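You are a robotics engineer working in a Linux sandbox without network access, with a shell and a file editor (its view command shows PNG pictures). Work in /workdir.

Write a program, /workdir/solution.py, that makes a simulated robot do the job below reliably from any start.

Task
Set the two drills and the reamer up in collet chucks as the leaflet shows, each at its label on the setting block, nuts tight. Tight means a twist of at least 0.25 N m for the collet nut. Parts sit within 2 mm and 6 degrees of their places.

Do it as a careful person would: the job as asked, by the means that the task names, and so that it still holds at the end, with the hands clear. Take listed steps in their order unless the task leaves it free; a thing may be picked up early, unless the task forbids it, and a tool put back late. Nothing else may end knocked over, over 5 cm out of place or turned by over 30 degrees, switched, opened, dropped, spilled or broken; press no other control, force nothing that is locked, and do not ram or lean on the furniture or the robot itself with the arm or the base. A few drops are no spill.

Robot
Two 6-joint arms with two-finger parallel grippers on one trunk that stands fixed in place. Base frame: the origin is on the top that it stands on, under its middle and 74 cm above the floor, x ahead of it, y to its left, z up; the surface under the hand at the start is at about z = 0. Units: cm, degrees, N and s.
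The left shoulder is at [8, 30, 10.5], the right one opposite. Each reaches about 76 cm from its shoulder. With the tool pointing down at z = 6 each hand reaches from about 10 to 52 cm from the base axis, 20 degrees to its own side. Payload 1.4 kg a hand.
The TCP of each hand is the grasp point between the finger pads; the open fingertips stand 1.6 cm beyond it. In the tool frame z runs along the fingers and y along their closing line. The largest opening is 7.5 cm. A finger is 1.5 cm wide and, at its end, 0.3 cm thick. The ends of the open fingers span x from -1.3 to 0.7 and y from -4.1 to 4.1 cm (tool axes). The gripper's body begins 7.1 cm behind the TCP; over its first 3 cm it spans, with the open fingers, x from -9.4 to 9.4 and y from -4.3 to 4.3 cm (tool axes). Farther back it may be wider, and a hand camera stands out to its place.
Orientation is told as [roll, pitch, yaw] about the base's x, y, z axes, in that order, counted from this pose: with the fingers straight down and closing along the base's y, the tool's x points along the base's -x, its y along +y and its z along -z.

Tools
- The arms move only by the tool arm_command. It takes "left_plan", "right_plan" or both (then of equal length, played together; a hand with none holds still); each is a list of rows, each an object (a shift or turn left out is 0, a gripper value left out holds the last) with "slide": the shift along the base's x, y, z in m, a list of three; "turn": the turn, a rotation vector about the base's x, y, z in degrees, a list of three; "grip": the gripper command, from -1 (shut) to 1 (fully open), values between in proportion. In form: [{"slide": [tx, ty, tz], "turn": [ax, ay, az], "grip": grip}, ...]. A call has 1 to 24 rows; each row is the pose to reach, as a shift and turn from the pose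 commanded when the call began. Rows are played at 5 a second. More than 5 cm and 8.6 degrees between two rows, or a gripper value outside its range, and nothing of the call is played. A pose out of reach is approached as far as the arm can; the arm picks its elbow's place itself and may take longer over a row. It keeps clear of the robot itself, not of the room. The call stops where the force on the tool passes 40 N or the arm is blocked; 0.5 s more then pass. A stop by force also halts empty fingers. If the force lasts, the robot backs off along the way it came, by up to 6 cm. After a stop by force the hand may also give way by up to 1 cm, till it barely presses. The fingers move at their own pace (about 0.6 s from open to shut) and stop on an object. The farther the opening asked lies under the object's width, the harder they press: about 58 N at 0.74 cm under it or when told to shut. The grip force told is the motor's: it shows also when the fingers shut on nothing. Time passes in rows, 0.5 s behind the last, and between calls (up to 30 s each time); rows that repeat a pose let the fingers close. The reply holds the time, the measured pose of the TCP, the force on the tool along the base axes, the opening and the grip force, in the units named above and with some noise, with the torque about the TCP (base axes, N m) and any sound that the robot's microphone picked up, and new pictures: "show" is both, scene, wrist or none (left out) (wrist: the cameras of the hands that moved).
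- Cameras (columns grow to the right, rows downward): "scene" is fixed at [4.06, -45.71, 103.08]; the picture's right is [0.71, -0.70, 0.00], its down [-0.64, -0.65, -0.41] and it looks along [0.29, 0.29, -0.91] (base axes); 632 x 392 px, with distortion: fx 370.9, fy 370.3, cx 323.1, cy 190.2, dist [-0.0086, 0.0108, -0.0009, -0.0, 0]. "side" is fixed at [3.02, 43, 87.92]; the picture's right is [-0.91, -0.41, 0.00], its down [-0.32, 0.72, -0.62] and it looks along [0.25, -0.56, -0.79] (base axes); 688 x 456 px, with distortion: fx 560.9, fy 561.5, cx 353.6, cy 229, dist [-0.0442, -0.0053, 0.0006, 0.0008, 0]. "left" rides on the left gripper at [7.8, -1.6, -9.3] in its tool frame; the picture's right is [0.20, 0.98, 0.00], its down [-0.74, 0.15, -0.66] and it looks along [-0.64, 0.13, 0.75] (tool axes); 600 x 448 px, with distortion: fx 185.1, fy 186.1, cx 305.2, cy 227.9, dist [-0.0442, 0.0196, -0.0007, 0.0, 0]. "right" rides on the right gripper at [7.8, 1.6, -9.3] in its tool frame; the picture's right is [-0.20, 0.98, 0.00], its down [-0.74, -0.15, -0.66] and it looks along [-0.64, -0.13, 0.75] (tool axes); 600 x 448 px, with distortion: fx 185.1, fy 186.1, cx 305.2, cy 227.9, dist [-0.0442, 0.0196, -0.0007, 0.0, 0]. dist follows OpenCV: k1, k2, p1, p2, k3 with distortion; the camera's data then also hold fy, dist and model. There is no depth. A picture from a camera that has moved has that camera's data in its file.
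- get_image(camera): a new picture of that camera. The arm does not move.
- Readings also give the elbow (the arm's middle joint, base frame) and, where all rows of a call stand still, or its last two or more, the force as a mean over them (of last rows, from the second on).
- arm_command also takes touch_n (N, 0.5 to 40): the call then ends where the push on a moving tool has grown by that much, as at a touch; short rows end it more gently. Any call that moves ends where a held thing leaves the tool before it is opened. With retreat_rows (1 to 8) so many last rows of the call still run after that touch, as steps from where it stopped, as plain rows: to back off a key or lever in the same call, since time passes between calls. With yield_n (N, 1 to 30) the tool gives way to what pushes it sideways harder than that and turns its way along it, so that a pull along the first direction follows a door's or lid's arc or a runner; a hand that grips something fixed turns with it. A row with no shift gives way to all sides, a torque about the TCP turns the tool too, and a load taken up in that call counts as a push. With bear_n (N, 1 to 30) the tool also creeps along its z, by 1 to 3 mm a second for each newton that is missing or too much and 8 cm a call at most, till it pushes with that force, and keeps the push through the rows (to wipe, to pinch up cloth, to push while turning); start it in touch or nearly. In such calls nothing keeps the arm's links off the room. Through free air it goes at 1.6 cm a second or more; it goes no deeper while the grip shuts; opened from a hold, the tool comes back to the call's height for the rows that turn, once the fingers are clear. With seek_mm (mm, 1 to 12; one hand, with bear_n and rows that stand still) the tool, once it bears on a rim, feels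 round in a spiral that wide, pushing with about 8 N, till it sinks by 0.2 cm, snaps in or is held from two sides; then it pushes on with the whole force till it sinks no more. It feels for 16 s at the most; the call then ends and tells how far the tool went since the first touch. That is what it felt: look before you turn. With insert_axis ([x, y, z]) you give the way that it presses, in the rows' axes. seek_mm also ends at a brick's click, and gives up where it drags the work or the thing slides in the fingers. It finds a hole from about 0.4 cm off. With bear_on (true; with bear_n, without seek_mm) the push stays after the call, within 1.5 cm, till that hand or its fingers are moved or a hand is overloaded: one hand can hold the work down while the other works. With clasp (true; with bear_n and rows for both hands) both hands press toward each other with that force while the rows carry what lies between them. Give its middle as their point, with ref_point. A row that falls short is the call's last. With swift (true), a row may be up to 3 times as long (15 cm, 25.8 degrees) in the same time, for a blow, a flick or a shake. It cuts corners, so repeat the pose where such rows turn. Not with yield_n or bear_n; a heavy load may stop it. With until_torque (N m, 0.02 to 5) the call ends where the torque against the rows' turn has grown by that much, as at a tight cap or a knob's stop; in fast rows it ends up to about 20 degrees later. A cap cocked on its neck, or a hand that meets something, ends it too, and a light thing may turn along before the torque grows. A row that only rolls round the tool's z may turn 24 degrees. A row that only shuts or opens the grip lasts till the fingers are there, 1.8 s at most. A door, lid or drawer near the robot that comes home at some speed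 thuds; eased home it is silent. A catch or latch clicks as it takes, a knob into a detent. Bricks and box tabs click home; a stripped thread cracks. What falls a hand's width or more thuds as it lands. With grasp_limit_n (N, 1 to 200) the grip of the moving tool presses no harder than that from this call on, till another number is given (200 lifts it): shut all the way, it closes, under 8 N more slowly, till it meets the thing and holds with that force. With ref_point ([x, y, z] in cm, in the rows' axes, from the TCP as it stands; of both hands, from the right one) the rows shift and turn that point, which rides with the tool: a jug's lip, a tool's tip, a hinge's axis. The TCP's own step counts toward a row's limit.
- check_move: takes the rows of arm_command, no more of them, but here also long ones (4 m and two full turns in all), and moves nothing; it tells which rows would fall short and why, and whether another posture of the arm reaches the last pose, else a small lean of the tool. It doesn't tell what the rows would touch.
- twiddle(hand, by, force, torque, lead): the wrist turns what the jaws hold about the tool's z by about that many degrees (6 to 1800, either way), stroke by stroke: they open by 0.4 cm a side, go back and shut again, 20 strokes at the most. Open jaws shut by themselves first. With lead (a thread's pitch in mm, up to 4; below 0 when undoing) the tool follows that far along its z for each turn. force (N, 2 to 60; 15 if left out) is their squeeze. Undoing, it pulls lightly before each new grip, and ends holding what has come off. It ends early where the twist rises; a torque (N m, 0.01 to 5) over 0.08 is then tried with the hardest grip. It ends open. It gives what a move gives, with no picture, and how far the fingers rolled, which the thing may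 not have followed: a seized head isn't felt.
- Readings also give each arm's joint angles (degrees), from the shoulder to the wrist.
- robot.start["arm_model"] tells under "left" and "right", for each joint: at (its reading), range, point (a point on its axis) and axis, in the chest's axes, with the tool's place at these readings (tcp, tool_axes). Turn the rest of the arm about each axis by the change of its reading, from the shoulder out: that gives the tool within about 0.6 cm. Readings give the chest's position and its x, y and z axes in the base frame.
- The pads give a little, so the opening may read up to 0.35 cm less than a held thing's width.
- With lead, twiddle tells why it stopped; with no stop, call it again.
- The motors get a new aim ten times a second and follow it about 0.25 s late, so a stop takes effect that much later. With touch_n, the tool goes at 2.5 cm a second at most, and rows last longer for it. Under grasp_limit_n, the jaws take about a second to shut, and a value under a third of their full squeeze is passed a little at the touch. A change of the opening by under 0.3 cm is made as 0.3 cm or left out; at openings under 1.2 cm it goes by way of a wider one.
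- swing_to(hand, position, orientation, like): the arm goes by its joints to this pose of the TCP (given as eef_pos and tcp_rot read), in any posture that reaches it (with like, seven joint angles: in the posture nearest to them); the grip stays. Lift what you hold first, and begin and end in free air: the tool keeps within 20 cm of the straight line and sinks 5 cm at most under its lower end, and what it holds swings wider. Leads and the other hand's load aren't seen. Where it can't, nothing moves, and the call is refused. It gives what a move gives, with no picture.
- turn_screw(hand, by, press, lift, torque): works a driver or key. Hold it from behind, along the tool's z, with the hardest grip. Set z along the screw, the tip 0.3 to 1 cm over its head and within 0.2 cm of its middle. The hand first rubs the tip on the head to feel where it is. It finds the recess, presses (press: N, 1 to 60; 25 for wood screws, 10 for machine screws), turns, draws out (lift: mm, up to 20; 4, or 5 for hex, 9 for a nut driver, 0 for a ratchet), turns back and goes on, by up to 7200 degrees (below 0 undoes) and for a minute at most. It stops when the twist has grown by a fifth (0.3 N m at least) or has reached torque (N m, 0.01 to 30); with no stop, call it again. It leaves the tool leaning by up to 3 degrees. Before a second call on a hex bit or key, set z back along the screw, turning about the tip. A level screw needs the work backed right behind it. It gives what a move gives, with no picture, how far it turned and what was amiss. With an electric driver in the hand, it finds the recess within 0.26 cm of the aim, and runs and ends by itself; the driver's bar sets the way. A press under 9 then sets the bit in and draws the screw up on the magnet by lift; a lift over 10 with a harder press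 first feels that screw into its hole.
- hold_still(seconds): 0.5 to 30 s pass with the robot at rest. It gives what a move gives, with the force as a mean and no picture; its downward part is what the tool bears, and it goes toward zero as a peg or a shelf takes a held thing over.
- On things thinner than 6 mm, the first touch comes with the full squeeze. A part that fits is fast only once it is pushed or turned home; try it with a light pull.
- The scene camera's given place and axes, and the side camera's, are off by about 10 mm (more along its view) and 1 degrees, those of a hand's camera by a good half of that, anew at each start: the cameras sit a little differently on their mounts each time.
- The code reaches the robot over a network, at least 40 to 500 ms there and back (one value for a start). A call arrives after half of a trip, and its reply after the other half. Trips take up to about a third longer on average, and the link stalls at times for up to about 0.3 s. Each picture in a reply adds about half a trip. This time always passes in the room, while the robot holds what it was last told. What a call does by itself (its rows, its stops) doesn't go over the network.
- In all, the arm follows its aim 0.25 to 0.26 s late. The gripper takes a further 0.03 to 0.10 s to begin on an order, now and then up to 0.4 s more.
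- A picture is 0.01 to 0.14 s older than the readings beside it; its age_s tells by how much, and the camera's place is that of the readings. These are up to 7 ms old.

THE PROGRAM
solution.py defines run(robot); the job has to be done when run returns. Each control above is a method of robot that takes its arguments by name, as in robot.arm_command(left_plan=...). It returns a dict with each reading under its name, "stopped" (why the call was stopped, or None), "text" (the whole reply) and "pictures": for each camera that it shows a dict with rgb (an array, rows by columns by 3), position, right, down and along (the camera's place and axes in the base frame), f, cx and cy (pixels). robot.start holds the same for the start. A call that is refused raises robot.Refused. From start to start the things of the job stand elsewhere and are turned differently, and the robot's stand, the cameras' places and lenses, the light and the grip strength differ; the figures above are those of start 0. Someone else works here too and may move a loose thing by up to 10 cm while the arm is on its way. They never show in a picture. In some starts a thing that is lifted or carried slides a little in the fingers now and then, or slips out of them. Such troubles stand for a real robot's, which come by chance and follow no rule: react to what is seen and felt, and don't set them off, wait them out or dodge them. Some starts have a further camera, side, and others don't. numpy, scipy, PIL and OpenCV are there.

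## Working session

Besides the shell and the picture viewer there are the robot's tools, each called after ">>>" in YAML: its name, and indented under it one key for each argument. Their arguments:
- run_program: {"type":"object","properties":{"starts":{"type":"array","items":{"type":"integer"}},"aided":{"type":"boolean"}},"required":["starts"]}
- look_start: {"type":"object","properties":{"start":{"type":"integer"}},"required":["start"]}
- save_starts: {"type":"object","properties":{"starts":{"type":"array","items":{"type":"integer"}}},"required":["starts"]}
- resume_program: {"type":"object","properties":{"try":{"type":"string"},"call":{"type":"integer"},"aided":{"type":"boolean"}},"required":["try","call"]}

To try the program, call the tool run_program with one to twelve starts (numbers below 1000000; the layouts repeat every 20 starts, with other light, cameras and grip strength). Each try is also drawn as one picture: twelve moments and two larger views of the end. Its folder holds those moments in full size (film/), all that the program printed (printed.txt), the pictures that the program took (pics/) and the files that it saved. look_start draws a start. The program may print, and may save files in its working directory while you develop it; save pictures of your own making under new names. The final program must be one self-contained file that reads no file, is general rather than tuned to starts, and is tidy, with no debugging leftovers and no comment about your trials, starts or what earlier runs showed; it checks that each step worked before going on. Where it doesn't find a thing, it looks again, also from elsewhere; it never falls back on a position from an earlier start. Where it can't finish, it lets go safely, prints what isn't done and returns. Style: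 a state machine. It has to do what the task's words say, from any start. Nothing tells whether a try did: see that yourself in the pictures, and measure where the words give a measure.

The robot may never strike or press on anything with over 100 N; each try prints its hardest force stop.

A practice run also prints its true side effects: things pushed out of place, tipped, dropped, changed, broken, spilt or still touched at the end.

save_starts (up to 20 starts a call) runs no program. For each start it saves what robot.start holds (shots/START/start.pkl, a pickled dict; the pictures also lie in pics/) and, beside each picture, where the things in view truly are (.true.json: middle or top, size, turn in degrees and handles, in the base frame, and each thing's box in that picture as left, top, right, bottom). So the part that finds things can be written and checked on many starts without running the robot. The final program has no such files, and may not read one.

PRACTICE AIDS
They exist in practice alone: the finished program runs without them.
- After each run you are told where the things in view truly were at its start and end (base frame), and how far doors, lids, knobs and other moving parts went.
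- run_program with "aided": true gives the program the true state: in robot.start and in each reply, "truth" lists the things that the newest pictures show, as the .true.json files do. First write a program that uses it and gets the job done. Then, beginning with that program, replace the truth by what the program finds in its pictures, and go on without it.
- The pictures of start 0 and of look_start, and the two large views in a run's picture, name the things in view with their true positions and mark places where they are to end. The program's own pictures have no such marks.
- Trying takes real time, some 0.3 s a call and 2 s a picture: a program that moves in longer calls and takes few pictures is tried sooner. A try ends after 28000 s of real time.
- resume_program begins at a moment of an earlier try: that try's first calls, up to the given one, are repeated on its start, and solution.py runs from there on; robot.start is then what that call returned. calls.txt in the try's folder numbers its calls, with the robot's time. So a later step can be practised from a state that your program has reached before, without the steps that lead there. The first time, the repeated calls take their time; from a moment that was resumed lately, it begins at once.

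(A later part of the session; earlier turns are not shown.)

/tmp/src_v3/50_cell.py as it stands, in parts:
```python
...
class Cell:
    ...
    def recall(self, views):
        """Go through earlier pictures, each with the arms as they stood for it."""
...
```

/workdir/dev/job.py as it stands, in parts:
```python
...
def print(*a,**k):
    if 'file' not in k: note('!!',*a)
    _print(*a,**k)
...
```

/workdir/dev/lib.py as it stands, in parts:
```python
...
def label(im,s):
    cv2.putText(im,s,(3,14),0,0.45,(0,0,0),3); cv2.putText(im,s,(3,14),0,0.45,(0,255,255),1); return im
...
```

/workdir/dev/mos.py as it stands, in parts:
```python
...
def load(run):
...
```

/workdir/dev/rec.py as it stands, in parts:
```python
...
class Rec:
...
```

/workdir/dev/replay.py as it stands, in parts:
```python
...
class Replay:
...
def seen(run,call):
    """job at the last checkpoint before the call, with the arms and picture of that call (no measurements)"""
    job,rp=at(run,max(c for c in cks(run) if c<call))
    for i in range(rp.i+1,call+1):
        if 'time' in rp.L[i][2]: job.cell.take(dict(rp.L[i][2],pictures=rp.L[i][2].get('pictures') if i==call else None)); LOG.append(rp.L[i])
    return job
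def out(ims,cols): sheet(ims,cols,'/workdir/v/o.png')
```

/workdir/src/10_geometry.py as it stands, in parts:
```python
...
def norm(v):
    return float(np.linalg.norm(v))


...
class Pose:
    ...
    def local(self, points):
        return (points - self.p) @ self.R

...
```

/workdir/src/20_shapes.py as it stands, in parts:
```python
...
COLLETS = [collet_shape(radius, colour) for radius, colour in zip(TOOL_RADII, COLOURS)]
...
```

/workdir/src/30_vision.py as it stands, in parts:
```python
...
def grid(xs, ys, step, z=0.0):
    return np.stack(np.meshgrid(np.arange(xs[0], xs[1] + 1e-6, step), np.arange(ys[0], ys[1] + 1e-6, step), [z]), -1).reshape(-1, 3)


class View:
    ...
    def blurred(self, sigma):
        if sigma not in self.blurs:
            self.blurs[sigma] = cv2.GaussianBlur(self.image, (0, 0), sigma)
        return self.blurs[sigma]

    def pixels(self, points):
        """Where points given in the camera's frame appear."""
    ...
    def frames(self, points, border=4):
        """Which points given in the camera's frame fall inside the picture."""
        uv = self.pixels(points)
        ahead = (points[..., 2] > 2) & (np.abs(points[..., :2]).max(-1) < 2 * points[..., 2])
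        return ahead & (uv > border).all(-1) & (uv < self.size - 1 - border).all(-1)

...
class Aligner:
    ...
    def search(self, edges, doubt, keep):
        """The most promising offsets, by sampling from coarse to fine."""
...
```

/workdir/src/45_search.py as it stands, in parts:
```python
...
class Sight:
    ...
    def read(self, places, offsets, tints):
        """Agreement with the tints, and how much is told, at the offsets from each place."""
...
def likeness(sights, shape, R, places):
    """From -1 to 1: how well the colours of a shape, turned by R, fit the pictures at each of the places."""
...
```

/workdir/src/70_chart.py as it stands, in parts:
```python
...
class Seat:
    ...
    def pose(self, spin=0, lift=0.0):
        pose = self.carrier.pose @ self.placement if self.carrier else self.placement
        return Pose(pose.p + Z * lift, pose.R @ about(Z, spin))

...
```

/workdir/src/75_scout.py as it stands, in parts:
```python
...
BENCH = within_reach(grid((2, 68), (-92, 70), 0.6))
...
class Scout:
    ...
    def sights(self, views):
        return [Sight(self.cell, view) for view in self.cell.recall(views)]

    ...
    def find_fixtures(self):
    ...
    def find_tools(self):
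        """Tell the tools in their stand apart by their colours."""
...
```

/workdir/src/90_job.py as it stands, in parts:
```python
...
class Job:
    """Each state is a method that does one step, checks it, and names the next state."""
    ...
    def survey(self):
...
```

```bash
cd /workdir && grep -h -m1 '== CHOOSE' runs/019_start10*/notes.txt; cat > dev/x.py <<'EOF'
exec(open('/workdir/dev/replay.py').read())
ims=[]
for run,true in (('019_start102',(58,-39.8,0)),('019_start108',(39.9,-60,0))):
    rp=Replay(run,0); job=Job(Rec(rp)); job.survey(); sc=job.scout; sc.find_fixtures(); sc.find_tools()
    S=sc.sights(sc.views); print([(round(s,2),p.p) for s,p in search(S,COLLETS[1],BENCH,6)])
    pl=grid((-1,1),(-1,1),.25)+true; l=likeness(S,COLLETS[1],np.eye(3),pl); b=pl[l.argmax()]; print(l.max(),b)
    for s,v in zip(S,job.cell.recall(sc.views)):
        if v.frames(s.pose.local(b+2*Z)):
            p=s.pose.local(b+2*Z); uv=v.pixels(p); h=int(5*v.focal[0]/p[2]); x,y=uv.astype(int)
            im=cv2.copyMakeBorder(np.clip(v.image*1.3,0,255).astype(np.uint8)[:,:,::-1],400,400,400,400,0)[y+400-h:y+400+h,x+400-h:x+400+h]
            ims.append(label(cv2.resize(im,(160,160),interpolation=cv2.INTER_CUBIC),'%s %.2f'%(v.camera.name,likeness([s],COLLETS[1],np.eye(3),b[None])[0])))
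out(ims,7)
EOF
python3 dev/x.py
```

```text
[9] == CHOOSE t=27 cpu=18
[18] == CHOOSE t=83 cpu=31
[9] == CHOOSE t=26 cpu=18
[13] == CHOOSE t=57 cpu=31
[13] == CHOOSE t=58 cpu=21
[93] == CHOOSE t=379 cpu=102
[(np.float64(0.53), array([28.3 , 50.47,  0.87])), (np.float64(0.47), array([37.79, 47.29,  0.87])), (np.float64(0.3), array([ 57.95, -39.65,   0.1 ])), (np.float64(0.24), array([23.53, 51.32,  0.87])), (np.float64(0.15), array([ 9.33, 52.54,  0.87]))]
0.24775928612233886 [ 58.  -39.8   0. ]
[(np.float64(0.25), array([67.1 , 41.35,  0.1 ])), (np.float64(0.21), array([ 40.4 , -59.75,   0.1 ])), (np.float64(0.11), array([13.94, 49.04,  0.87]))]
0.2167455734193046 [ 40.4 -60.    0. ]
```

View /workdir/v/o.png

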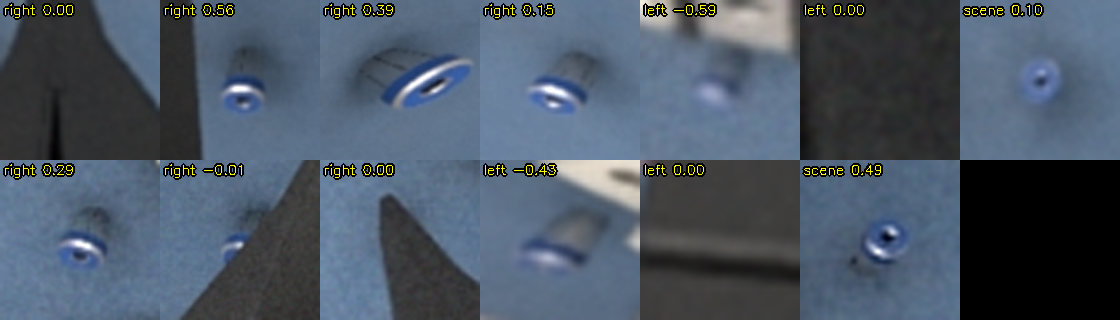

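```bash
cd /workdir && cat > dev/x.py <<'EOF'
exec(open('/workdir/dev/replay.py').read())
ims=[]
for run,a,b in (('019_start101',9,92),('019_start108',9,154),('019_start105',9,51)):
    L=load(run)
    b=next(i for i in range(b-2,b+9) if 'scene' in (L[i][2].get('pictures') or {})); 
    job=seen(run,a); e=job.cell.views['scene']; job=seen(run,b); v=job.cell.views['scene']
    ch=np.log((v.blurred(0.9)+8)/(e.blurred(0.9)+8)); ch-=cv2.GaussianBlur(ch,(0,0),6)
    lum=ch.mean(2); chroma=np.linalg.norm(ch-lum[...,None],axis=2)
    c=(slice(30,330),slice(150,450))
    ims+=[np.clip(x.image*1.3,0,255).astype(np.uint8)[c][:,:,::-1] for x in (e,v)]+[np.clip(np.dstack([x]*3),0,255).astype(np.uint8)[c] for x in (128+lum*200,chroma*800)]
out(ims,4)
EOF
python3 dev/x.py
```

```text
Traceback (most recent call last):
  File "/workdir/dev/x.py", line 6, in <module>
    job=seen(run,a); e=job.cell.views['scene']; job=seen(run,b); v=job.cell.views['scene']
                       ~~~~~~~~~~~~~~^^^^^^^^^
KeyError: 'scene'
```

View /workdir/v/o.png

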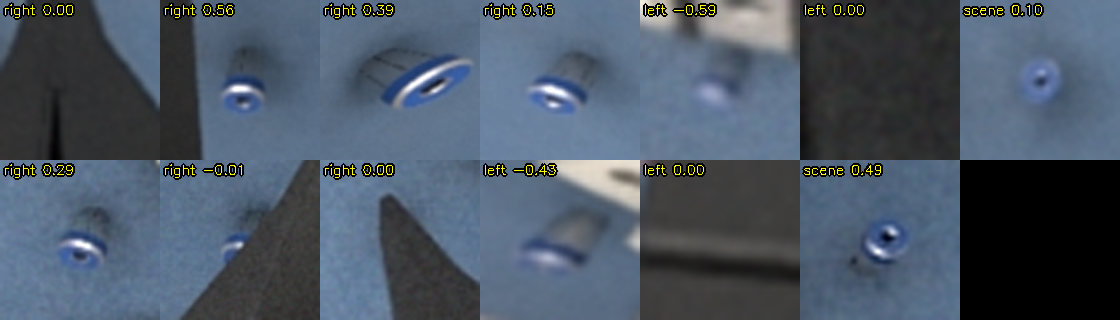

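```bash
cd /workdir && ls && ls src dev && wc -l src/* && cat src/10_geometry.py src/20_shapes.py
```

```text
__pycache__
dev
pics
runs
shots
solution.py
src
start0
v
dev:
a1.py
a2.py
a3.py
a4.py
ba.py
brief.sh
build.sh
c1.py
c2.py
d1.py
d2.py
d3.py
d4.py
d5.py
d6.py
drops.py
e1.py
e10.py
e11.py
e12.py
e2.py
e3.py
e4.py
e5.py
e6.py
e7.py
e8.py
e9.py
f1.py
f2.py
f3.py
f4.py
g1.pkl
g1.py
harness.py
job.py
kin.py
lib.py
loads.py
mos.py
own.py
p0.py
p1.py
p2.py
p3.py
p4.py
rec.py
replay.py
slides.py
strips.pkl
sub.py
t1.py
t2.pkl
t2.py
t3.pkl
t3.py
t4.py
t5.py
t6.pkl
t6.py
t7.py
v1.py
v2.py
v3.py
v4.py
v5.py
v6.py
vis0.py
worlds.pkl
x.py

src:
10_geometry.py
20_shapes.py
30_vision.py
40_belief.py
45_search.py
50_cell.py
60_paths.py
70_chart.py
75_scout.py
80_plans.py
90_job.py
   235 src/10_geometry.py
   339 src/20_shapes.py
   208 src/30_vision.py
   153 src/40_belief.py
   190 src/45_search.py
   203 src/50_cell.py
   130 src/60_paths.py
   182 src/70_chart.py
   208 src/75_scout.py
   240 src/80_plans.py
   394 src/90_job.py
  2482 total
import itertools
from contextlib import contextmanager, suppress
from dataclasses import dataclass, replace
from enum import Enum
from functools import cache, partial

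import cv2
import numpy as np
from scipy.optimize import linear_sum_assignment
from scipy.spatial import ConvexHull, cKDTree

# ---------------------------------------------------------------- geometry (cm)

X, Y, Z = np.eye(3)
DEG = np.pi / 180
DOWN = np.diag([-1.0, 1.0, -1.0])


def vec(*values):
    return np.array(values, float)


def norm(v):
    return float(np.linalg.norm(v))


def unit(v):
    return v / max(norm(v), 1e-12)


def cross(a, b):
    return vec(a[1] * b[2] - a[2] * b[1], a[2] * b[0] - a[0] * b[2], a[0] * b[1] - a[1] * b[0])


def skew(v):
    return np.array([[0, -v[2], v[1]], [v[2], 0, -v[0]], [-v[1], v[0], 0]])


def rotation(vector):
    return cv2.Rodrigues(np.array(vector, float))[0]


def rotation_vector(R):
    sine = vec(R[2, 1] - R[1, 2], R[0, 2] - R[2, 0], R[1, 0] - R[0, 1]) / 2
    cosine = (np.trace(R) - 1) / 2
    if cosine < -0.99:
        return cv2.Rodrigues(np.array(R))[0].ravel()
    return unit(sine) * np.arctan2(norm(sine), cosine)


def about(axis, degrees):
    return rotation(axis * degrees * DEG)


def turning(a, b):
    """The least rotation that takes direction a to direction b."""
    normal = cross(a, b)
    return rotation(unit(normal) * np.arctan2(norm(normal), a @ b))


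def angle(a, b):
    return np.arctan2(norm(cross(a, b)), a @ b) / DEG


def bearing(v):
    return np.arctan2(v[1], v[0]) / DEG


def wrap(degrees, period=360):
    return (degrees + period / 2) % period - period / 2


def off_line(points, a, b):
    """The least distance from some points to the stretch from a to b."""
    shares = np.clip((points - a) @ (b - a) / ((b - a) @ (b - a)), 0, 1)
    return np.linalg.norm(points - a - np.outer(shares, b - a), axis=1).min()


class Pose:
    """A rigid placement: rotation R and position p."""
    __slots__ = ('p', 'R')

    def __init__(self, p=(0, 0, 0), R=None):
        self.p = np.array(p, float)
        self.R = np.eye(3) if R is None else R

    def __matmul__(self, other):
        if isinstance(other, Pose):
            return Pose(self.p + self.R @ other.p, self.R @ other.R)
        return np.asarray(other, float) @ self.R.T + self.p

    @property
    def inverse(self):
        return Pose(-self.p @ self.R, self.R.T)

    @property
    def axis(self):
        return self.R[:, 2]

    def local(self, points):
        return (points - self.p) @ self.R

    def shifted(self, shift):
        return Pose(self.p + shift, self.R)

    def turned(self, R, centre):
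        return Pose(centre + R @ (self.p - centre), R @ self.R)

    def nudged(self, twist):
        """Moved by a small shift and turn, both given in its own axes."""
        return Pose(self.p + self.R @ twist[:3], self.R @ rotation(twist[3:]))

    def toward(self, other, share):
        turn = rotation_vector(other.R @ self.R.T)
        return Pose(self.p + (other.p - self.p) * share, rotation(turn * share) @ self.R)

    def gap(self, other):
        """Distance and angle to another pose."""
        return norm(other.p - self.p), norm(rotation_vector(other.R @ self.R.T)) / DEG

    def twists(self):
        """Matrix taking a twist in its own axes to a twist about the origin."""
        matrix = np.zeros((6, 6))
        matrix[:3, :3] = matrix[3:, 3:] = self.R
        matrix[:3, 3:] = skew(self.p) @ self.R
        return matrix


class Solid:
    """The convex hull of some corners."""

    def __init__(self, corners):
        self.corners = np.array(corners, float)
        self.planes = np.unique(ConvexHull(self.corners).equations.round(4), axis=0)

    @classmethod
    def box(cls, xs, ys, zs):
        return cls(list(itertools.product(xs, ys, zs)))

    @classmethod
    def cone(cls, r0, z0, r1, z1, sides=16):
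        turns = np.arange(sides) * 2 * np.pi / sides
        return cls([(r * np.cos(a), r * np.sin(a), z) for r, z in ((r0, z0), (r1, z1)) for a in turns])

    def distance(self, points):
        return (points @ self.planes[:, :3].T + self.planes[:, 3]).max(-1)

    def entry(self, eye, points, grow):
        """At what share of the way from the eye to each point the solid begins; 1 where it is missed."""
        near = self.planes[:, :3] @ eye + self.planes[:, 3] - grow
        far = points @ self.planes[:, :3].T + self.planes[:, 3] - grow
        share = near / np.where(near == far, 1e-9, near - far)
        enter = np.where((near > 0) & (far <= 0), share, 0).max(1)
        leave = np.where((near <= 0) & (far > 0), share, 1).min(1)
        return np.where(~((near > 0) & (far > 0)).any(1) & (enter < leave), enter, 1)

    def hides(self, eye, points, grow):
        return self.entry(eye, points, grow) < 1

    def tops(self, points):
        """Its height over each of some points on the bench; zero beside it or where it hangs high."""
        level, slope = points @ self.planes[:, :3].T + self.planes[:, 3], self.planes[:, 2]
        heights = -level / np.where(np.abs(slope) < 1e-3, 1e-3, slope)
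        top, bottom = heights[:, slope > -1e-3].min(1), heights[:, slope <= -1e-3].max(1)
        return np.where((top > bottom) & (bottom < 10), top, 0)

    def cloud(self, spacing):
        """Points spread over its surface."""
        points = [self.corners]
        for a, b, c in self.corners[ConvexHull(self.corners).simplices]:
            n = int(max(norm(b - a), norm(c - a), norm(c - b)) / spacing * 2) + 1
            points.append([a + (b - a) * i / n + (c - a) * j / n
                           for i in range(n + 1) for j in range(n + 1 - i)])
        points = np.vstack(points)
        return points[np.unique(np.round(points / spacing), axis=0, return_index=True)[1]]


# ---------------------------------------------------------------- the arms' build

SIDES = {'left': 1.0, 'right': -1.0}
UPPER_ARM, FOREARM, WRIST_DROP = 26.4, vec(24.5, 0, 6.0), 7.4
WRIST_TO_TCP = vec(4.4, 0, 16.63)
JOINT_MIN = vec(-148, -88, 2, -88, 2, -118)
JOINT_MAX = vec(173, 118, 175, 88, 178, 118)


def foot(side):
    return vec(6, 30 * side, 0)


def chain(side, q):
    """The tool's pose at these joint angles, and each joint's place and axis."""
    R = about(Z, -side * q[0])
    shoulder = foot(side) + R @ vec(2, 0, 10.5)
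    hinge = R[:, 1]
    R = R @ about(Y, q[1])
    elbow = shoulder + R[:, 2] * UPPER_ARM
    R = R @ about(Y, q[2] - 90)
    knuckle = elbow + R @ FOREARM
    R = R @ about(Y, q[3] - 90)
    wrist, lean = knuckle - R[:, 2] * WRIST_DROP, side * R[:, 0]
    R = R @ about(X, side * (q[4] - 90)) @ about(Z, side * q[5]) @ DOWN
    places = np.array([foot(side), shoulder, elbow, knuckle, wrist, wrist])
    axes = np.array([-side * Z, hinge, hinge, hinge, lean, -side * R[:, 2]])
    return Pose(wrist + R @ WRIST_TO_TCP, R), places, axes


def joints_for(side, tool):
    """The joint angles for a tool pose, or None beyond the arm's length."""
    wrist = tool.p - tool.R @ WRIST_TO_TCP - foot(side)
    swing = bearing(wrist)
    M = about(Z, -swing) @ tool.R @ DOWN
    pitch = np.arctan2(M[0, 2], M[2, 2])
    out = np.hypot(wrist[0], wrist[1]) - 2 + WRIST_DROP * np.sin(pitch)
    up = wrist[2] - 10.5 + WRIST_DROP * np.cos(pitch)
    fore = norm(FOREARM)
    cosine = (out * out + up * up - UPPER_ARM ** 2 - fore ** 2) / (2 * UPPER_ARM * fore)
    if abs(cosine) > 1:
        return None
    bend = np.arccos(cosine)
    shoulder = np.arctan2(out, up) - np.arctan2(fore * np.sin(bend), UPPER_ARM + fore * cosine)
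    elbow = bend + np.arctan2(FOREARM[2], FOREARM[0])
    lean = -np.arcsin(np.clip(M[1, 2], -1, 1))
    roll = np.arctan2(M[1, 0], M[1, 1])
    return vec(-side * swing * DEG, shoulder, elbow, pitch + np.pi - shoulder - elbow,
               np.pi / 2 + side * lean, side * roll) / DEG


def slack(q):
    """Degrees left before a joint's stop, a stretched elbow or a folded wrist."""
    if q is None:
        return -180.0
    return min((q - JOINT_MIN).min(), (JOINT_MAX - q).min(), (q[2] - 25) / 2, 72 - abs(q[4] - 90))


# ---------------------------------------------------------------- what things look like
# An outline is a list of rows: a point, the direction of the edge there (the inside lies
# to its left), and how the colour changes outward (zeros: in any way).
# A skin is a list of rows: a point, the way it faces, and the tint expected there.

ANY = (0, 0, 0)
BRIGHTENS = (0.58, 0.58, 0.58)
DARKENS = (-0.58, -0.58, -0.58)
CLEAR, SOLID, SHINY, LIGHT, DARK, RED, BLUE, YELLOW = range(8)
FADES = {RED: (-0.5, 0.6, 0.6), BLUE: (0.8, 0.5, -0.3), YELLOW: (-0.45, -0.1, 0.89)}


def line(a, b, count, change=ANY, trim=0.08):
    a, b = np.array(a, float), np.array(b, float)
    shares = np.linspace(trim, 1 - trim, count)[:, None]
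    return np.hstack([a + (b - a) * shares, np.tile(np.r_[unit(b - a), change], (count, 1))])


def ring(radius, z, count, change=ANY, centre=(0, 0), span=(0, 360)):
    a = (span[0] + (span[1] - span[0]) * (np.arange(count) + 0.5) / count) * DEG
    return np.c_[centre[0] + radius * np.cos(a), centre[1] + radius * np.sin(a), z + 0 * a,
                 -np.sin(a), np.cos(a), 0 * a, np.tile(change, (count, 1))]


def polygon(corners, spacing, change=ANY, trim=0.08):
    corners = np.array(corners, float)
    return np.vstack([line(a, b, int(norm(b - a) / spacing) + 2, change, trim)
                      for a, b in zip(corners, np.roll(corners, -1, 0))])


def rectangle(xs, ys, z, spacing, change=ANY, trim=0.08):
    corners = [(xs[0], ys[0], z), (xs[1], ys[0], z), (xs[1], ys[1], z), (xs[0], ys[1], z)]
    return polygon(corners, spacing, change, trim)


def flanks(eye, r0, z0, r1, z1, count, change=ANY):
    """The two sides of a cone's silhouette."""
    cosine = (r0 + (r1 - r0) / (z1 - z0) * (eye[2] - z0)) / max(np.hypot(eye[0], eye[1]), 1e-6)
    if abs(cosine) > 0.95:
        return np.zeros((0, 9))
    sides = []
    for sign in (1, -1):
        a = np.arctan2(eye[1], eye[0]) + sign * np.arccos(cosine)
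        ends = [(r * np.cos(a), r * np.sin(a), z) for r, z in ((r0, z0), (r1, z1))]
        sides.append(line(*ends[::sign], count, change, 0.12))
    return np.vstack(sides)


def face(rows, tint, facing=Z):
    """Skin at the points of an outline, all facing one way."""
    return np.c_[rows[:, :3], np.tile(np.r_[facing, tint], (len(rows), 1))]


def wall(rows, tint, rise=0):
    """Skin at the points of a level outline, facing outward and so many degrees upward."""
    facing = np.cross(rows[:, 3:6], Z) * np.cos(rise * DEG) + Z * np.sin(rise * DEG)
    return np.c_[rows[:, :3], facing, np.full(len(rows), tint)]


def sphere(count):
    z, a = np.linspace(-1, 1, count), np.arange(count) * 2.39996
    return np.c_[np.sqrt(1 - z * z) * np.cos(a), np.sqrt(1 - z * z) * np.sin(a), z]


SIGHT_LINES = sphere(160)


class Shape:
    """Solids, skin, fixed edges, round flanks, rims and patterned places; z is the axis, the origin at the foot."""

    def __init__(self, solids, skin, edges, cones=(), rims=(), marks=(), round=False):
        self.solids, self.cones, self.marks, self.round = solids, cones, marks, round
        self.skin, self.edges = np.vstack(skin), np.vstack(edges)
        self.rims = np.vstack(rims) if rims else np.zeros((0, 9))
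        self.corners = np.vstack([solid.corners for solid in solids])
        self.centre = (self.corners.min(0) + self.corners.max(0)) / 2
        self.reach = np.linalg.norm(self.corners - self.centre, axis=1).max()
        self.height = self.corners[:, 2].max()
        self.cloud = np.vstack([solid.cloud(0.6 if self.reach < 20 else 1.5) for solid in solids])
        self.shown = np.array([self.showing(way) for way in SIGHT_LINES], np.float32)

    def showing(self, way):
        """How much each point of the skin counts when seen from one direction."""
        points, halo = self.skin[:, :3], self.skin[:, 6] == CLEAR
        ends = points - way * 50 * halo[:, None] + way * 0.45 * ~halo[:, None]
        covered = np.any([np.where(halo, solid.hides(way * 900, ends, 0.15), solid.hides(way * 900, ends, -0.1))
                          for solid in self.solids], 0)
        return ~covered * np.where(halo, 1, np.maximum(self.skin[:, 3:6] @ way, 0))

    def outline(self, eye):
        """Rims count only where they are silhouette: the side faces one way, the end the other."""
        outward = np.cross(self.rims[:, 3:6], Z)
        sight = eye - self.rims[:, :3]
        upward = np.where(self.rims[:, 2] > self.rims[:, 2].mean(), 1, -1) if len(self.rims) else 1
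        end_seen = sight[:, 2] * upward > 0
        rims = self.rims[((outward * sight).sum(1) > 0) != end_seen].copy()
        rims[eye[2] < rims[:, 2], 3:6] *= -1
        return np.vstack([self.edges, rims] + [flanks(eye, *cone) for cone in self.cones])


SOCKET_PITCH, BLOCK_TOP = 8.5, 4.8
COLOURS = (RED, BLUE, YELLOW)
SHANK, CHUCK_LENGTH, COLLET_LENGTH, TOOL_LENGTH, NUT_HEIGHT = 4.0, 9.0, 3.5, 10.5, 2.5


class BlockShape(Shape):
    RAILS, RAIL_TOP = ((-2.92, -2.22), (2.22, 2.92)), 5.6

    def __init__(self):
        xs, ys, z = (-13, 13), (-4.95, 3.35), BLOCK_TOP
        solids = [Solid.box(xs, ys, (0, z)), Solid.box((-16.2, 16.2), (-2.6, 1.6), (0, 1.2))]
        solids += [Solid.box((-12.8, 12.8), rail, (z, self.RAIL_TOP)) for rail in self.RAILS]
        skin = [face(line((-12, y, self.RAIL_TOP), (12, y, self.RAIL_TOP), 5), DARK) for y in (-2.55, 2.55)]
        skin += [face(line((-12, 0, z), (12, 0, z), 6, trim=0), LIGHT), wall(rectangle((-14, 14), (-6, 4.4), z, 5), CLEAR, 45)]
        edges = [rectangle(xs, ys, z, 1.0)]
        for k, colour in enumerate(COLOURS):
            x, y = (k - 1) * SOCKET_PITCH - 3.02, -3.94
            skin.append(face(ring(0.3, z, 8, centre=(x, y)), colour))
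            edges.append(ring(1.02, z, 14, centre=((k - 1) * SOCKET_PITCH, 0)))
            edges.append(rectangle((x - 0.75, x + 0.75), (y - 0.82, y + 0.82), z, 0.6, FADES[colour], 0.2))
        super().__init__(solids, skin, edges, marks=[*solids[2:], Solid.box(xs, (-4.95, -2.9), (z - 0.1, z))])

    def outline(self, eye):
        rails = []
        for front, back in self.RAILS:
            low = BLOCK_TOP if eye[1] < front else self.RAIL_TOP
            high = BLOCK_TOP if eye[1] > back else self.RAIL_TOP
            rails += [line((-12.8, front, low), (12.8, front, low), 22, BRIGHTENS, 0.03),
                      line((12.8, back, high), (-12.8, back, high), 22, BRIGHTENS, 0.03)]
        return np.vstack([self.edges] + rails)


def chuck_shape():
    half = np.arcsin(2.1 / 2.5) / DEG
    x, top = 2.5 * np.cos(half * DEG), 5.5
    arcs = ((-half, half), (180 - half, 180 + half))
    rim = [(2.5 * np.cos(a * DEG), 2.5 * np.sin(a * DEG)) for arc in arcs for a in np.linspace(*arc, 7)]
    solids = [Solid.cone(0.9, 0, 0.9, SHANK), Solid([(*xy, z) for xy in rim for z in (SHANK, top)]),
              Solid.cone(1.6, top, 1.56, CHUCK_LENGTH)]
    skin = [wall(ring(1.5, 6.6, 10), SOLID), wall(ring(1.5, 8.3, 14), LIGHT), wall(ring(2.05, 4.8, 20), DARK),
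            face(ring(1.95, 5.4, 14), DARK), face(ring(1.7, SHANK, 10), DARK, -Z), face(ring(1.35, 9, 8), SOLID),
            wall(ring(0.7, 0.7, 8), SHINY), wall(ring(0.7, 2.2, 8), SHINY)]
    skin += [wall(ring(*where, 10), CLEAR, rise) for *where, rise in
             ((1.6, 2.4, 0), (1.0, -0.6, -60), (3.0, 3.9, 0), (3.0, 5.7, 0), (2.2, 7.7, 0), (1.8, 9.6, 45))]
    rims = [ring(2.5, z, 11, BRIGHTENS, span=arc) for z in (SHANK, top) for arc in arcs]
    rims += [line((s * x, s * 2.1, z), (-s * x, s * 2.1, z), 5, BRIGHTENS) for z in (SHANK, top) for s in (1, -1)]
    edges = [ring(1.53, CHUCK_LENGTH, 22), ring(1.24, CHUCK_LENGTH, 22, BRIGHTENS), ring(1.58, top, 16)]
    return Shape(solids, skin, edges, [(1.6, top, 1.58, CHUCK_LENGTH, 8), (0.9, 0, 0.9, SHANK, 6)], rims)


def collet_shape(bore, colour):
    solids = [Solid.cone(0.87, 0, 1.23, 2.5),
              Solid([*Solid.cone(1.23, 2.5, 1.26, 3.2).corners, *Solid.cone(1.26, 3.2, 1.12, COLLET_LENGTH).corners])]
    skin = [wall(ring((bore + 1.25) / 2, 3.45, 16), colour, 70), wall(ring(1.22, 2.85, 8), colour),
            wall(ring(0.85, 1.2, 10), SHINY), face(ring((bore + 0.95) / 2, 0, 12), LIGHT, -Z),
            wall(ring(1.6, 1.5, 10), CLEAR), wall(ring(1.6, 3.8, 12), CLEAR, 45)]
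    fades = np.array(FADES[colour])
    edges = [ring(bore + 0.17, COLLET_LENGTH, 14, -fades), ring(1.12, COLLET_LENGTH, 22, fades),
             ring(1.26, 3.2, 22, -fades), ring(1.23, 2.48, 22, fades),
             ring(0.87, 0, 18), ring(bore + 0.02, 0, 12, DARKENS)]
    return Shape(solids, skin, edges, [(0.87, 0, 1.21, 2.4, 4)], round=True)


def tool_shape(radius, tint):
    skin = [wall(ring(radius / 2, z, 6), tint) for z in np.arange(0.5, TOOL_LENGTH)]
    skin += [wall(ring(radius + 0.6, z, 8), CLEAR) for z in (1, 3, 5, 7, 9)]
    skin += [wall(ring(0.2, z, 3), CLEAR, rise) for z, rise in ((-0.6, -90), (TOOL_LENGTH + 0.6, 90))]
    return Shape([Solid.cone(radius, 0, radius, TOOL_LENGTH - 0.2, 8)], skin, [np.zeros((0, 9))],
                 [(radius, 0, radius, 5.5, 12), (radius, 5.5, radius, 10, 8)],
                 [ring(radius, 0, 12), ring(radius * 0.9, TOOL_LENGTH - 0.2, 12)], round=True)


def nut_shape():
    skin = [face(ring(1.5, 2.4, 14), DARK), face(ring(0.9, 2.4, 6), DARK), wall(ring(1.9, 1.2, 14), DARK),
            wall(ring(2.5, 2.7, 14), CLEAR, 45), wall(ring(2.5, -0.2, 14), CLEAR, -45), wall(ring(2.6, 1.2, 14), CLEAR)]
    skin.append(face(ring(1.8, 0, 14), DARK, -Z))
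    edges = [ring(0.84, NUT_HEIGHT, 14), ring(1.6, 0, 26, DARKENS)]
    body = Solid([*Solid.cone(2.03, 0, 2.03, 2.35).corners, *Solid.cone(2.03, 2.35, 1.85, NUT_HEIGHT).corners[16:]])
    return Shape([body], skin, edges,
                 [(2.02, 0, 2.02, 2.35, 5, BRIGHTENS)], [ring(2.02, 0, 30, BRIGHTENS), ring(2.02, 2.35, 30)], round=True)


def box_halo(xs, ys, top):
    xs, ys = np.add(xs, (-0.8, 0.8)), np.add(ys, (-0.8, 0.8))
    return np.vstack([wall(rectangle(xs, ys, top + 0.5, 3), CLEAR, 45), wall(rectangle(xs, ys, -0.3, 3), CLEAR, -45)])


CHUCK_HOLES = [vec(x, 0, 0.6) for x in (-7.74, 0, 7.74)]
COLLET_HOLES = [vec(x, -3, 0.45) for x in (-6.2, 0, 6.2)]
TOOL_HOLES = [vec(x, 3, 0.4) for x in (-6.2, 0, 6.2)]


def chuck_stand_shape():
    xs, ys, top = (-11, 11), (-3.5, 3.5), 4.6
    skin = [face(rectangle((-10.2, 10.2), (-2.7, 2.7), top, 2), LIGHT), box_halo(xs, ys, top),
            wall(rectangle(xs, ys, 1, 4), SOLID)]
    edges = [rectangle(xs, ys, top, 1.0), rectangle(xs, ys, 0, 1.5)]
    edges += [ring(1.06, top, 12, BRIGHTENS, hole) for hole in CHUCK_HOLES]
    return Shape([Solid.box(xs, ys, (0, top))], skin, edges)


def tool_stand_shape():
    xs, high, low = (-9.5, 9.5), 3.4, 1.53
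    skin = [face(rectangle((-8.7, 8.7), (0.8, 4.7), high, 2.5), LIGHT), face(rectangle((-8.7, 8.7), (-4.8, -1.2), low, 2.5), LIGHT),
            box_halo(xs, (-5.5, 5.5), 2.5)]
    edges = [rectangle(xs, (0, 5.5), high, 1.2), rectangle(xs, (-5.5, 0), low, 1.2)]
    edges += [ring(1.08, low, 12, BRIGHTENS, hole) for hole in COLLET_HOLES]
    return Shape([Solid.box(xs, (0, 5.5), (0, high)), Solid.box(xs, (-5.5, 5.5), (0, low))], skin, edges)


def leaflet_shape():
    sheet = np.array([(-21, -9.65, 0), (21, -9.65, 0), (21, 3.6, 26.5), (-21, 3.6, 26.5)])
    inner = sheet.mean(0) + (sheet - sheet.mean(0)) * 0.92
    skin = [face(polygon(inner, 4), LIGHT, unit(vec(0, -2, 1))), wall(line((-21, -11, 0), (21, -11, 0), 14), CLEAR, -45)]
    skin += [wall(line((x, -9 if x > 0 else -5, 1), (x, -5 if x > 0 else -9, 1), 4), CLEAR) for x in (-22.3, 22.3)]
    corners = np.array([*sheet, (-21, 9.65, 0), (21, 9.65, 0)])
    return Shape([Solid(corners)], skin, [polygon(sheet, 1.5)], marks=[Solid(corners * 1.07)])


def robot_stand_shape():
    solids = [Solid.cone(5, 0, 4.6, 12), Solid([*Solid.cone(3.5, 10, 3.5, 11).corners, *Solid.cone(3.5, 69, 3.5, 70).corners - 20 * X])]
    for side in SIDES.values():
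        solids += [Solid(Solid.box((-4, 4), (-10.2, 10.2), (0, 1)).corners + foot(side)),
                   Solid(Solid.cone(4.6, 0, 4.6, 8).corners + foot(side))]
    return obstacle(solids)


def obstacle(solids):
    return Shape(solids, [np.zeros((0, 7))], [np.zeros((0, 9))])


ROBOT_STAND, WALL = robot_stand_shape(), obstacle([Solid.box((-60, 60), (0, 0.5), (0, 50))])
BLOCK, CHUCK, NUT = BlockShape(), chuck_shape(), nut_shape()
CHUCK_STAND, TOOL_STAND, LEAFLET = chuck_stand_shape(), tool_stand_shape(), leaflet_shape()
TOOL_RADII = (0.6, 0.4, 0.5)
COLLETS = [collet_shape(radius, colour) for radius, colour in zip(TOOL_RADII, COLOURS)]
TOOLS = [tool_shape(radius, tint) for radius, tint in zip(TOOL_RADII, (YELLOW, DARK, LIGHT))]


@dataclass(frozen=True)
class Hold:
    """The height on a part's axis at which the pads take it, how far beyond the TCP, and the opening there."""
    height: float
    depth: float
    width: float

    @property
    def opening(self):
        return self.width + 2.1

    def fits(self, width):
        return abs(width - self.width) < 0.2 + 0.08 * self.width

    def grasp(self, azimuth, pitch):
        """The tool's pose in the part's frame, leaning from its axis toward the azimuth."""
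        R = about(Z, azimuth) @ about(Y, -pitch) @ DOWN
        return Pose(Z * self.height - R[:, 2] * self.depth, R)


@dataclass(eq=False)
class Kind:
    """A kind of part: how it is held, and how it sits in a chuck."""
    name: str
    shape: Shape
    holds: tuple       # the first is the one for setting it in
    seat: float        # the height of its foot above the chuck's foot
    entry: float       # how far above its seat it meets what it goes into
    least: float       # the likeness from which a picture from afar is taken to show it
    sure: float        # the rating from which close pictures are


NUT_HOLD = Hold(1.5, 0.8, 4.05)
CHUCK_KIND = Kind('chuck', CHUCK, (Hold(7.6, 0.35, 3.18), Hold(4.75, 0.2, 4.6), Hold(2.2, 0.3, 1.75)), 0.0, SHANK, 0.5, 0.76)
NUT_KIND = Kind('nut', NUT, (NUT_HOLD,), 8.56, 7.6, 0.55, 0.72)
COLLET_KINDS = [Kind(size + ' collet', shape, (Hold(3.1, 0.8, 2.45),), 6.65, 2.35, 0.38, 0.54)
                for size, shape in zip(('large', 'small', 'medium'), COLLETS)]
TOOL_KINDS = [Kind(name, shape, (Hold(6.8, 0.0, 2 * radius - 0.12),), 5.65, 4.5, 0.3, 0.92)
              for name, shape, radius in zip(('spot drill', 'twist drill', 'reamer'), TOOLS, TOOL_RADII)]
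STEPS = ([CHUCK_KIND] * 3, COLLET_KINDS, TOOL_KINDS, [NUT_KIND] * 3)


class HandShape:
    """The gripper in the tool frame; the left one mirrors the right."""
    # Finger (-1 or 1), the ends of a silhouette edge, points on it, least opening that shows it.
    EDGES = ((-1, (0.77, -2.0, -4.64), (0.77, -0.68, -1.47), 10, 0),
             (-1, (0.75, -0.54, -0.72), (0.76, -0.21, 1.08), 5, 0),
             (-1, (0.63, -2.29, -6.51), (0.65, -2.27, -5.1), 5, 0),
             (-1, (-1.15, -0.01, 0.71), (-4.85, -0.23, -3.4), 10, 3),
             (-1, (0.61, -0.07, 1.42), (0.5, -0.05, 1.48), 2, 3),
             (1, (0.74, 0.19, 1.08), (0.73, 0.52, -0.73), 5, 0),
             (1, (0.75, 0.67, -1.48), (0.77, 2.39, -5.66), 12, 0),
             (1, (-6.05, 0.22, -4.68), (-1.1, -0.1, 0.71), 10, 6),
             (1, (0.6, -0.05, 1.42), (0.7, 0.1, 1.35), 2, 3),
             (1, (0.0, 2.29, -6.27), (-3.0, 2.32, -6.25), 6, 6))
    TIP = Solid([(0.75, 0, 1.55), (0.75, 0.2, 1.55), (-0.4, 0, 1.55), (-0.4, 0.2, 1.55),
                 (0.75, 0, -1.1), (0.75, 0.6, -1.1), (-2.8, 0, -1.1), (-2.8, 0.6, -1.1)])
    ROOT = Solid([(0.75, 0, -1.1), (0.75, 0.6, -1.1), (-2.8, 0, -1.1), (-2.8, 0.6, -1.1),
                  (0.75, 2.4, -5.3), (-6.6, 2.4, -5.3), (-6.6, 0, -5.3),
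                  (0.75, 0, -7.2), (0.75, 2.4, -7.2), (-8, 0, -7.2), (-8, 2.4, -7.2)])
    BODY = (Solid.box((-9.5, 0.8), (-4.4, 4.4), (-10.2, -6.3)), Solid.box((-7.5, -1.3), (-3.1, 3.1), (-20, -10)))

    BALLS = np.array([(0, 0, -2), (-4, 0, -7), (6, 0, -9.3)])

    def __init__(self, side):
        self.mirror = vec(1, -side, 1)
        self.camera = Solid([*Solid.box((5.9, 9.8), (-0.3, 3.5), (-11.6, -7.5)).corners * self.mirror,
                             *Solid.box((0, 1), (-1, 1), (-13, -9)).corners])
        self.width = 7.5
        self.solids = ()

    def outline(self, eye):
        rows = []
        for finger, a, b, count, least in self.EDGES:
            if self.width >= least:
                ends = (np.array([b, a]) + finger * self.width / 2 * Y) * self.mirror
                rows.append(line(*ends[::int(self.mirror[1])], count, BRIGHTENS, 0))
        return np.vstack(rows)

    def extremes(self, width):
        """The corners of the fingertips, and those of all the rest."""
        tips, roots = (np.vstack([(solid.corners + width / 2 * Y) * (1, sign, 1) for sign in (1, -1)])
                       for solid in (self.TIP, self.ROOT))
        return tips, np.vstack([roots, self.camera.corners, *(solid.corners for solid in self.BODY)])

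    def gaps(self, points, width):
        """How far points given in the tool frame are from the gripper."""
        folded = np.c_[points[:, 0], np.abs(points[:, 1]) - width / 2, points[:, 2]]
        return np.min([solid.distance(folded) for solid in (self.TIP, self.ROOT)] +
                      [solid.distance(points) for solid in (*self.BODY, self.camera)], 0)

    def hides(self, eye, points, grow):
        hidden = np.any([solid.hides(eye, points, grow) for solid in self.BODY], 0)
        for finger in (1, -1):
            flip, shift = vec(1, finger, 1), self.width / 2 * Y
            for solid in (self.TIP, self.ROOT):
                hidden |= solid.hides(eye * flip - shift, points * flip - shift, grow)
        return hidden
```

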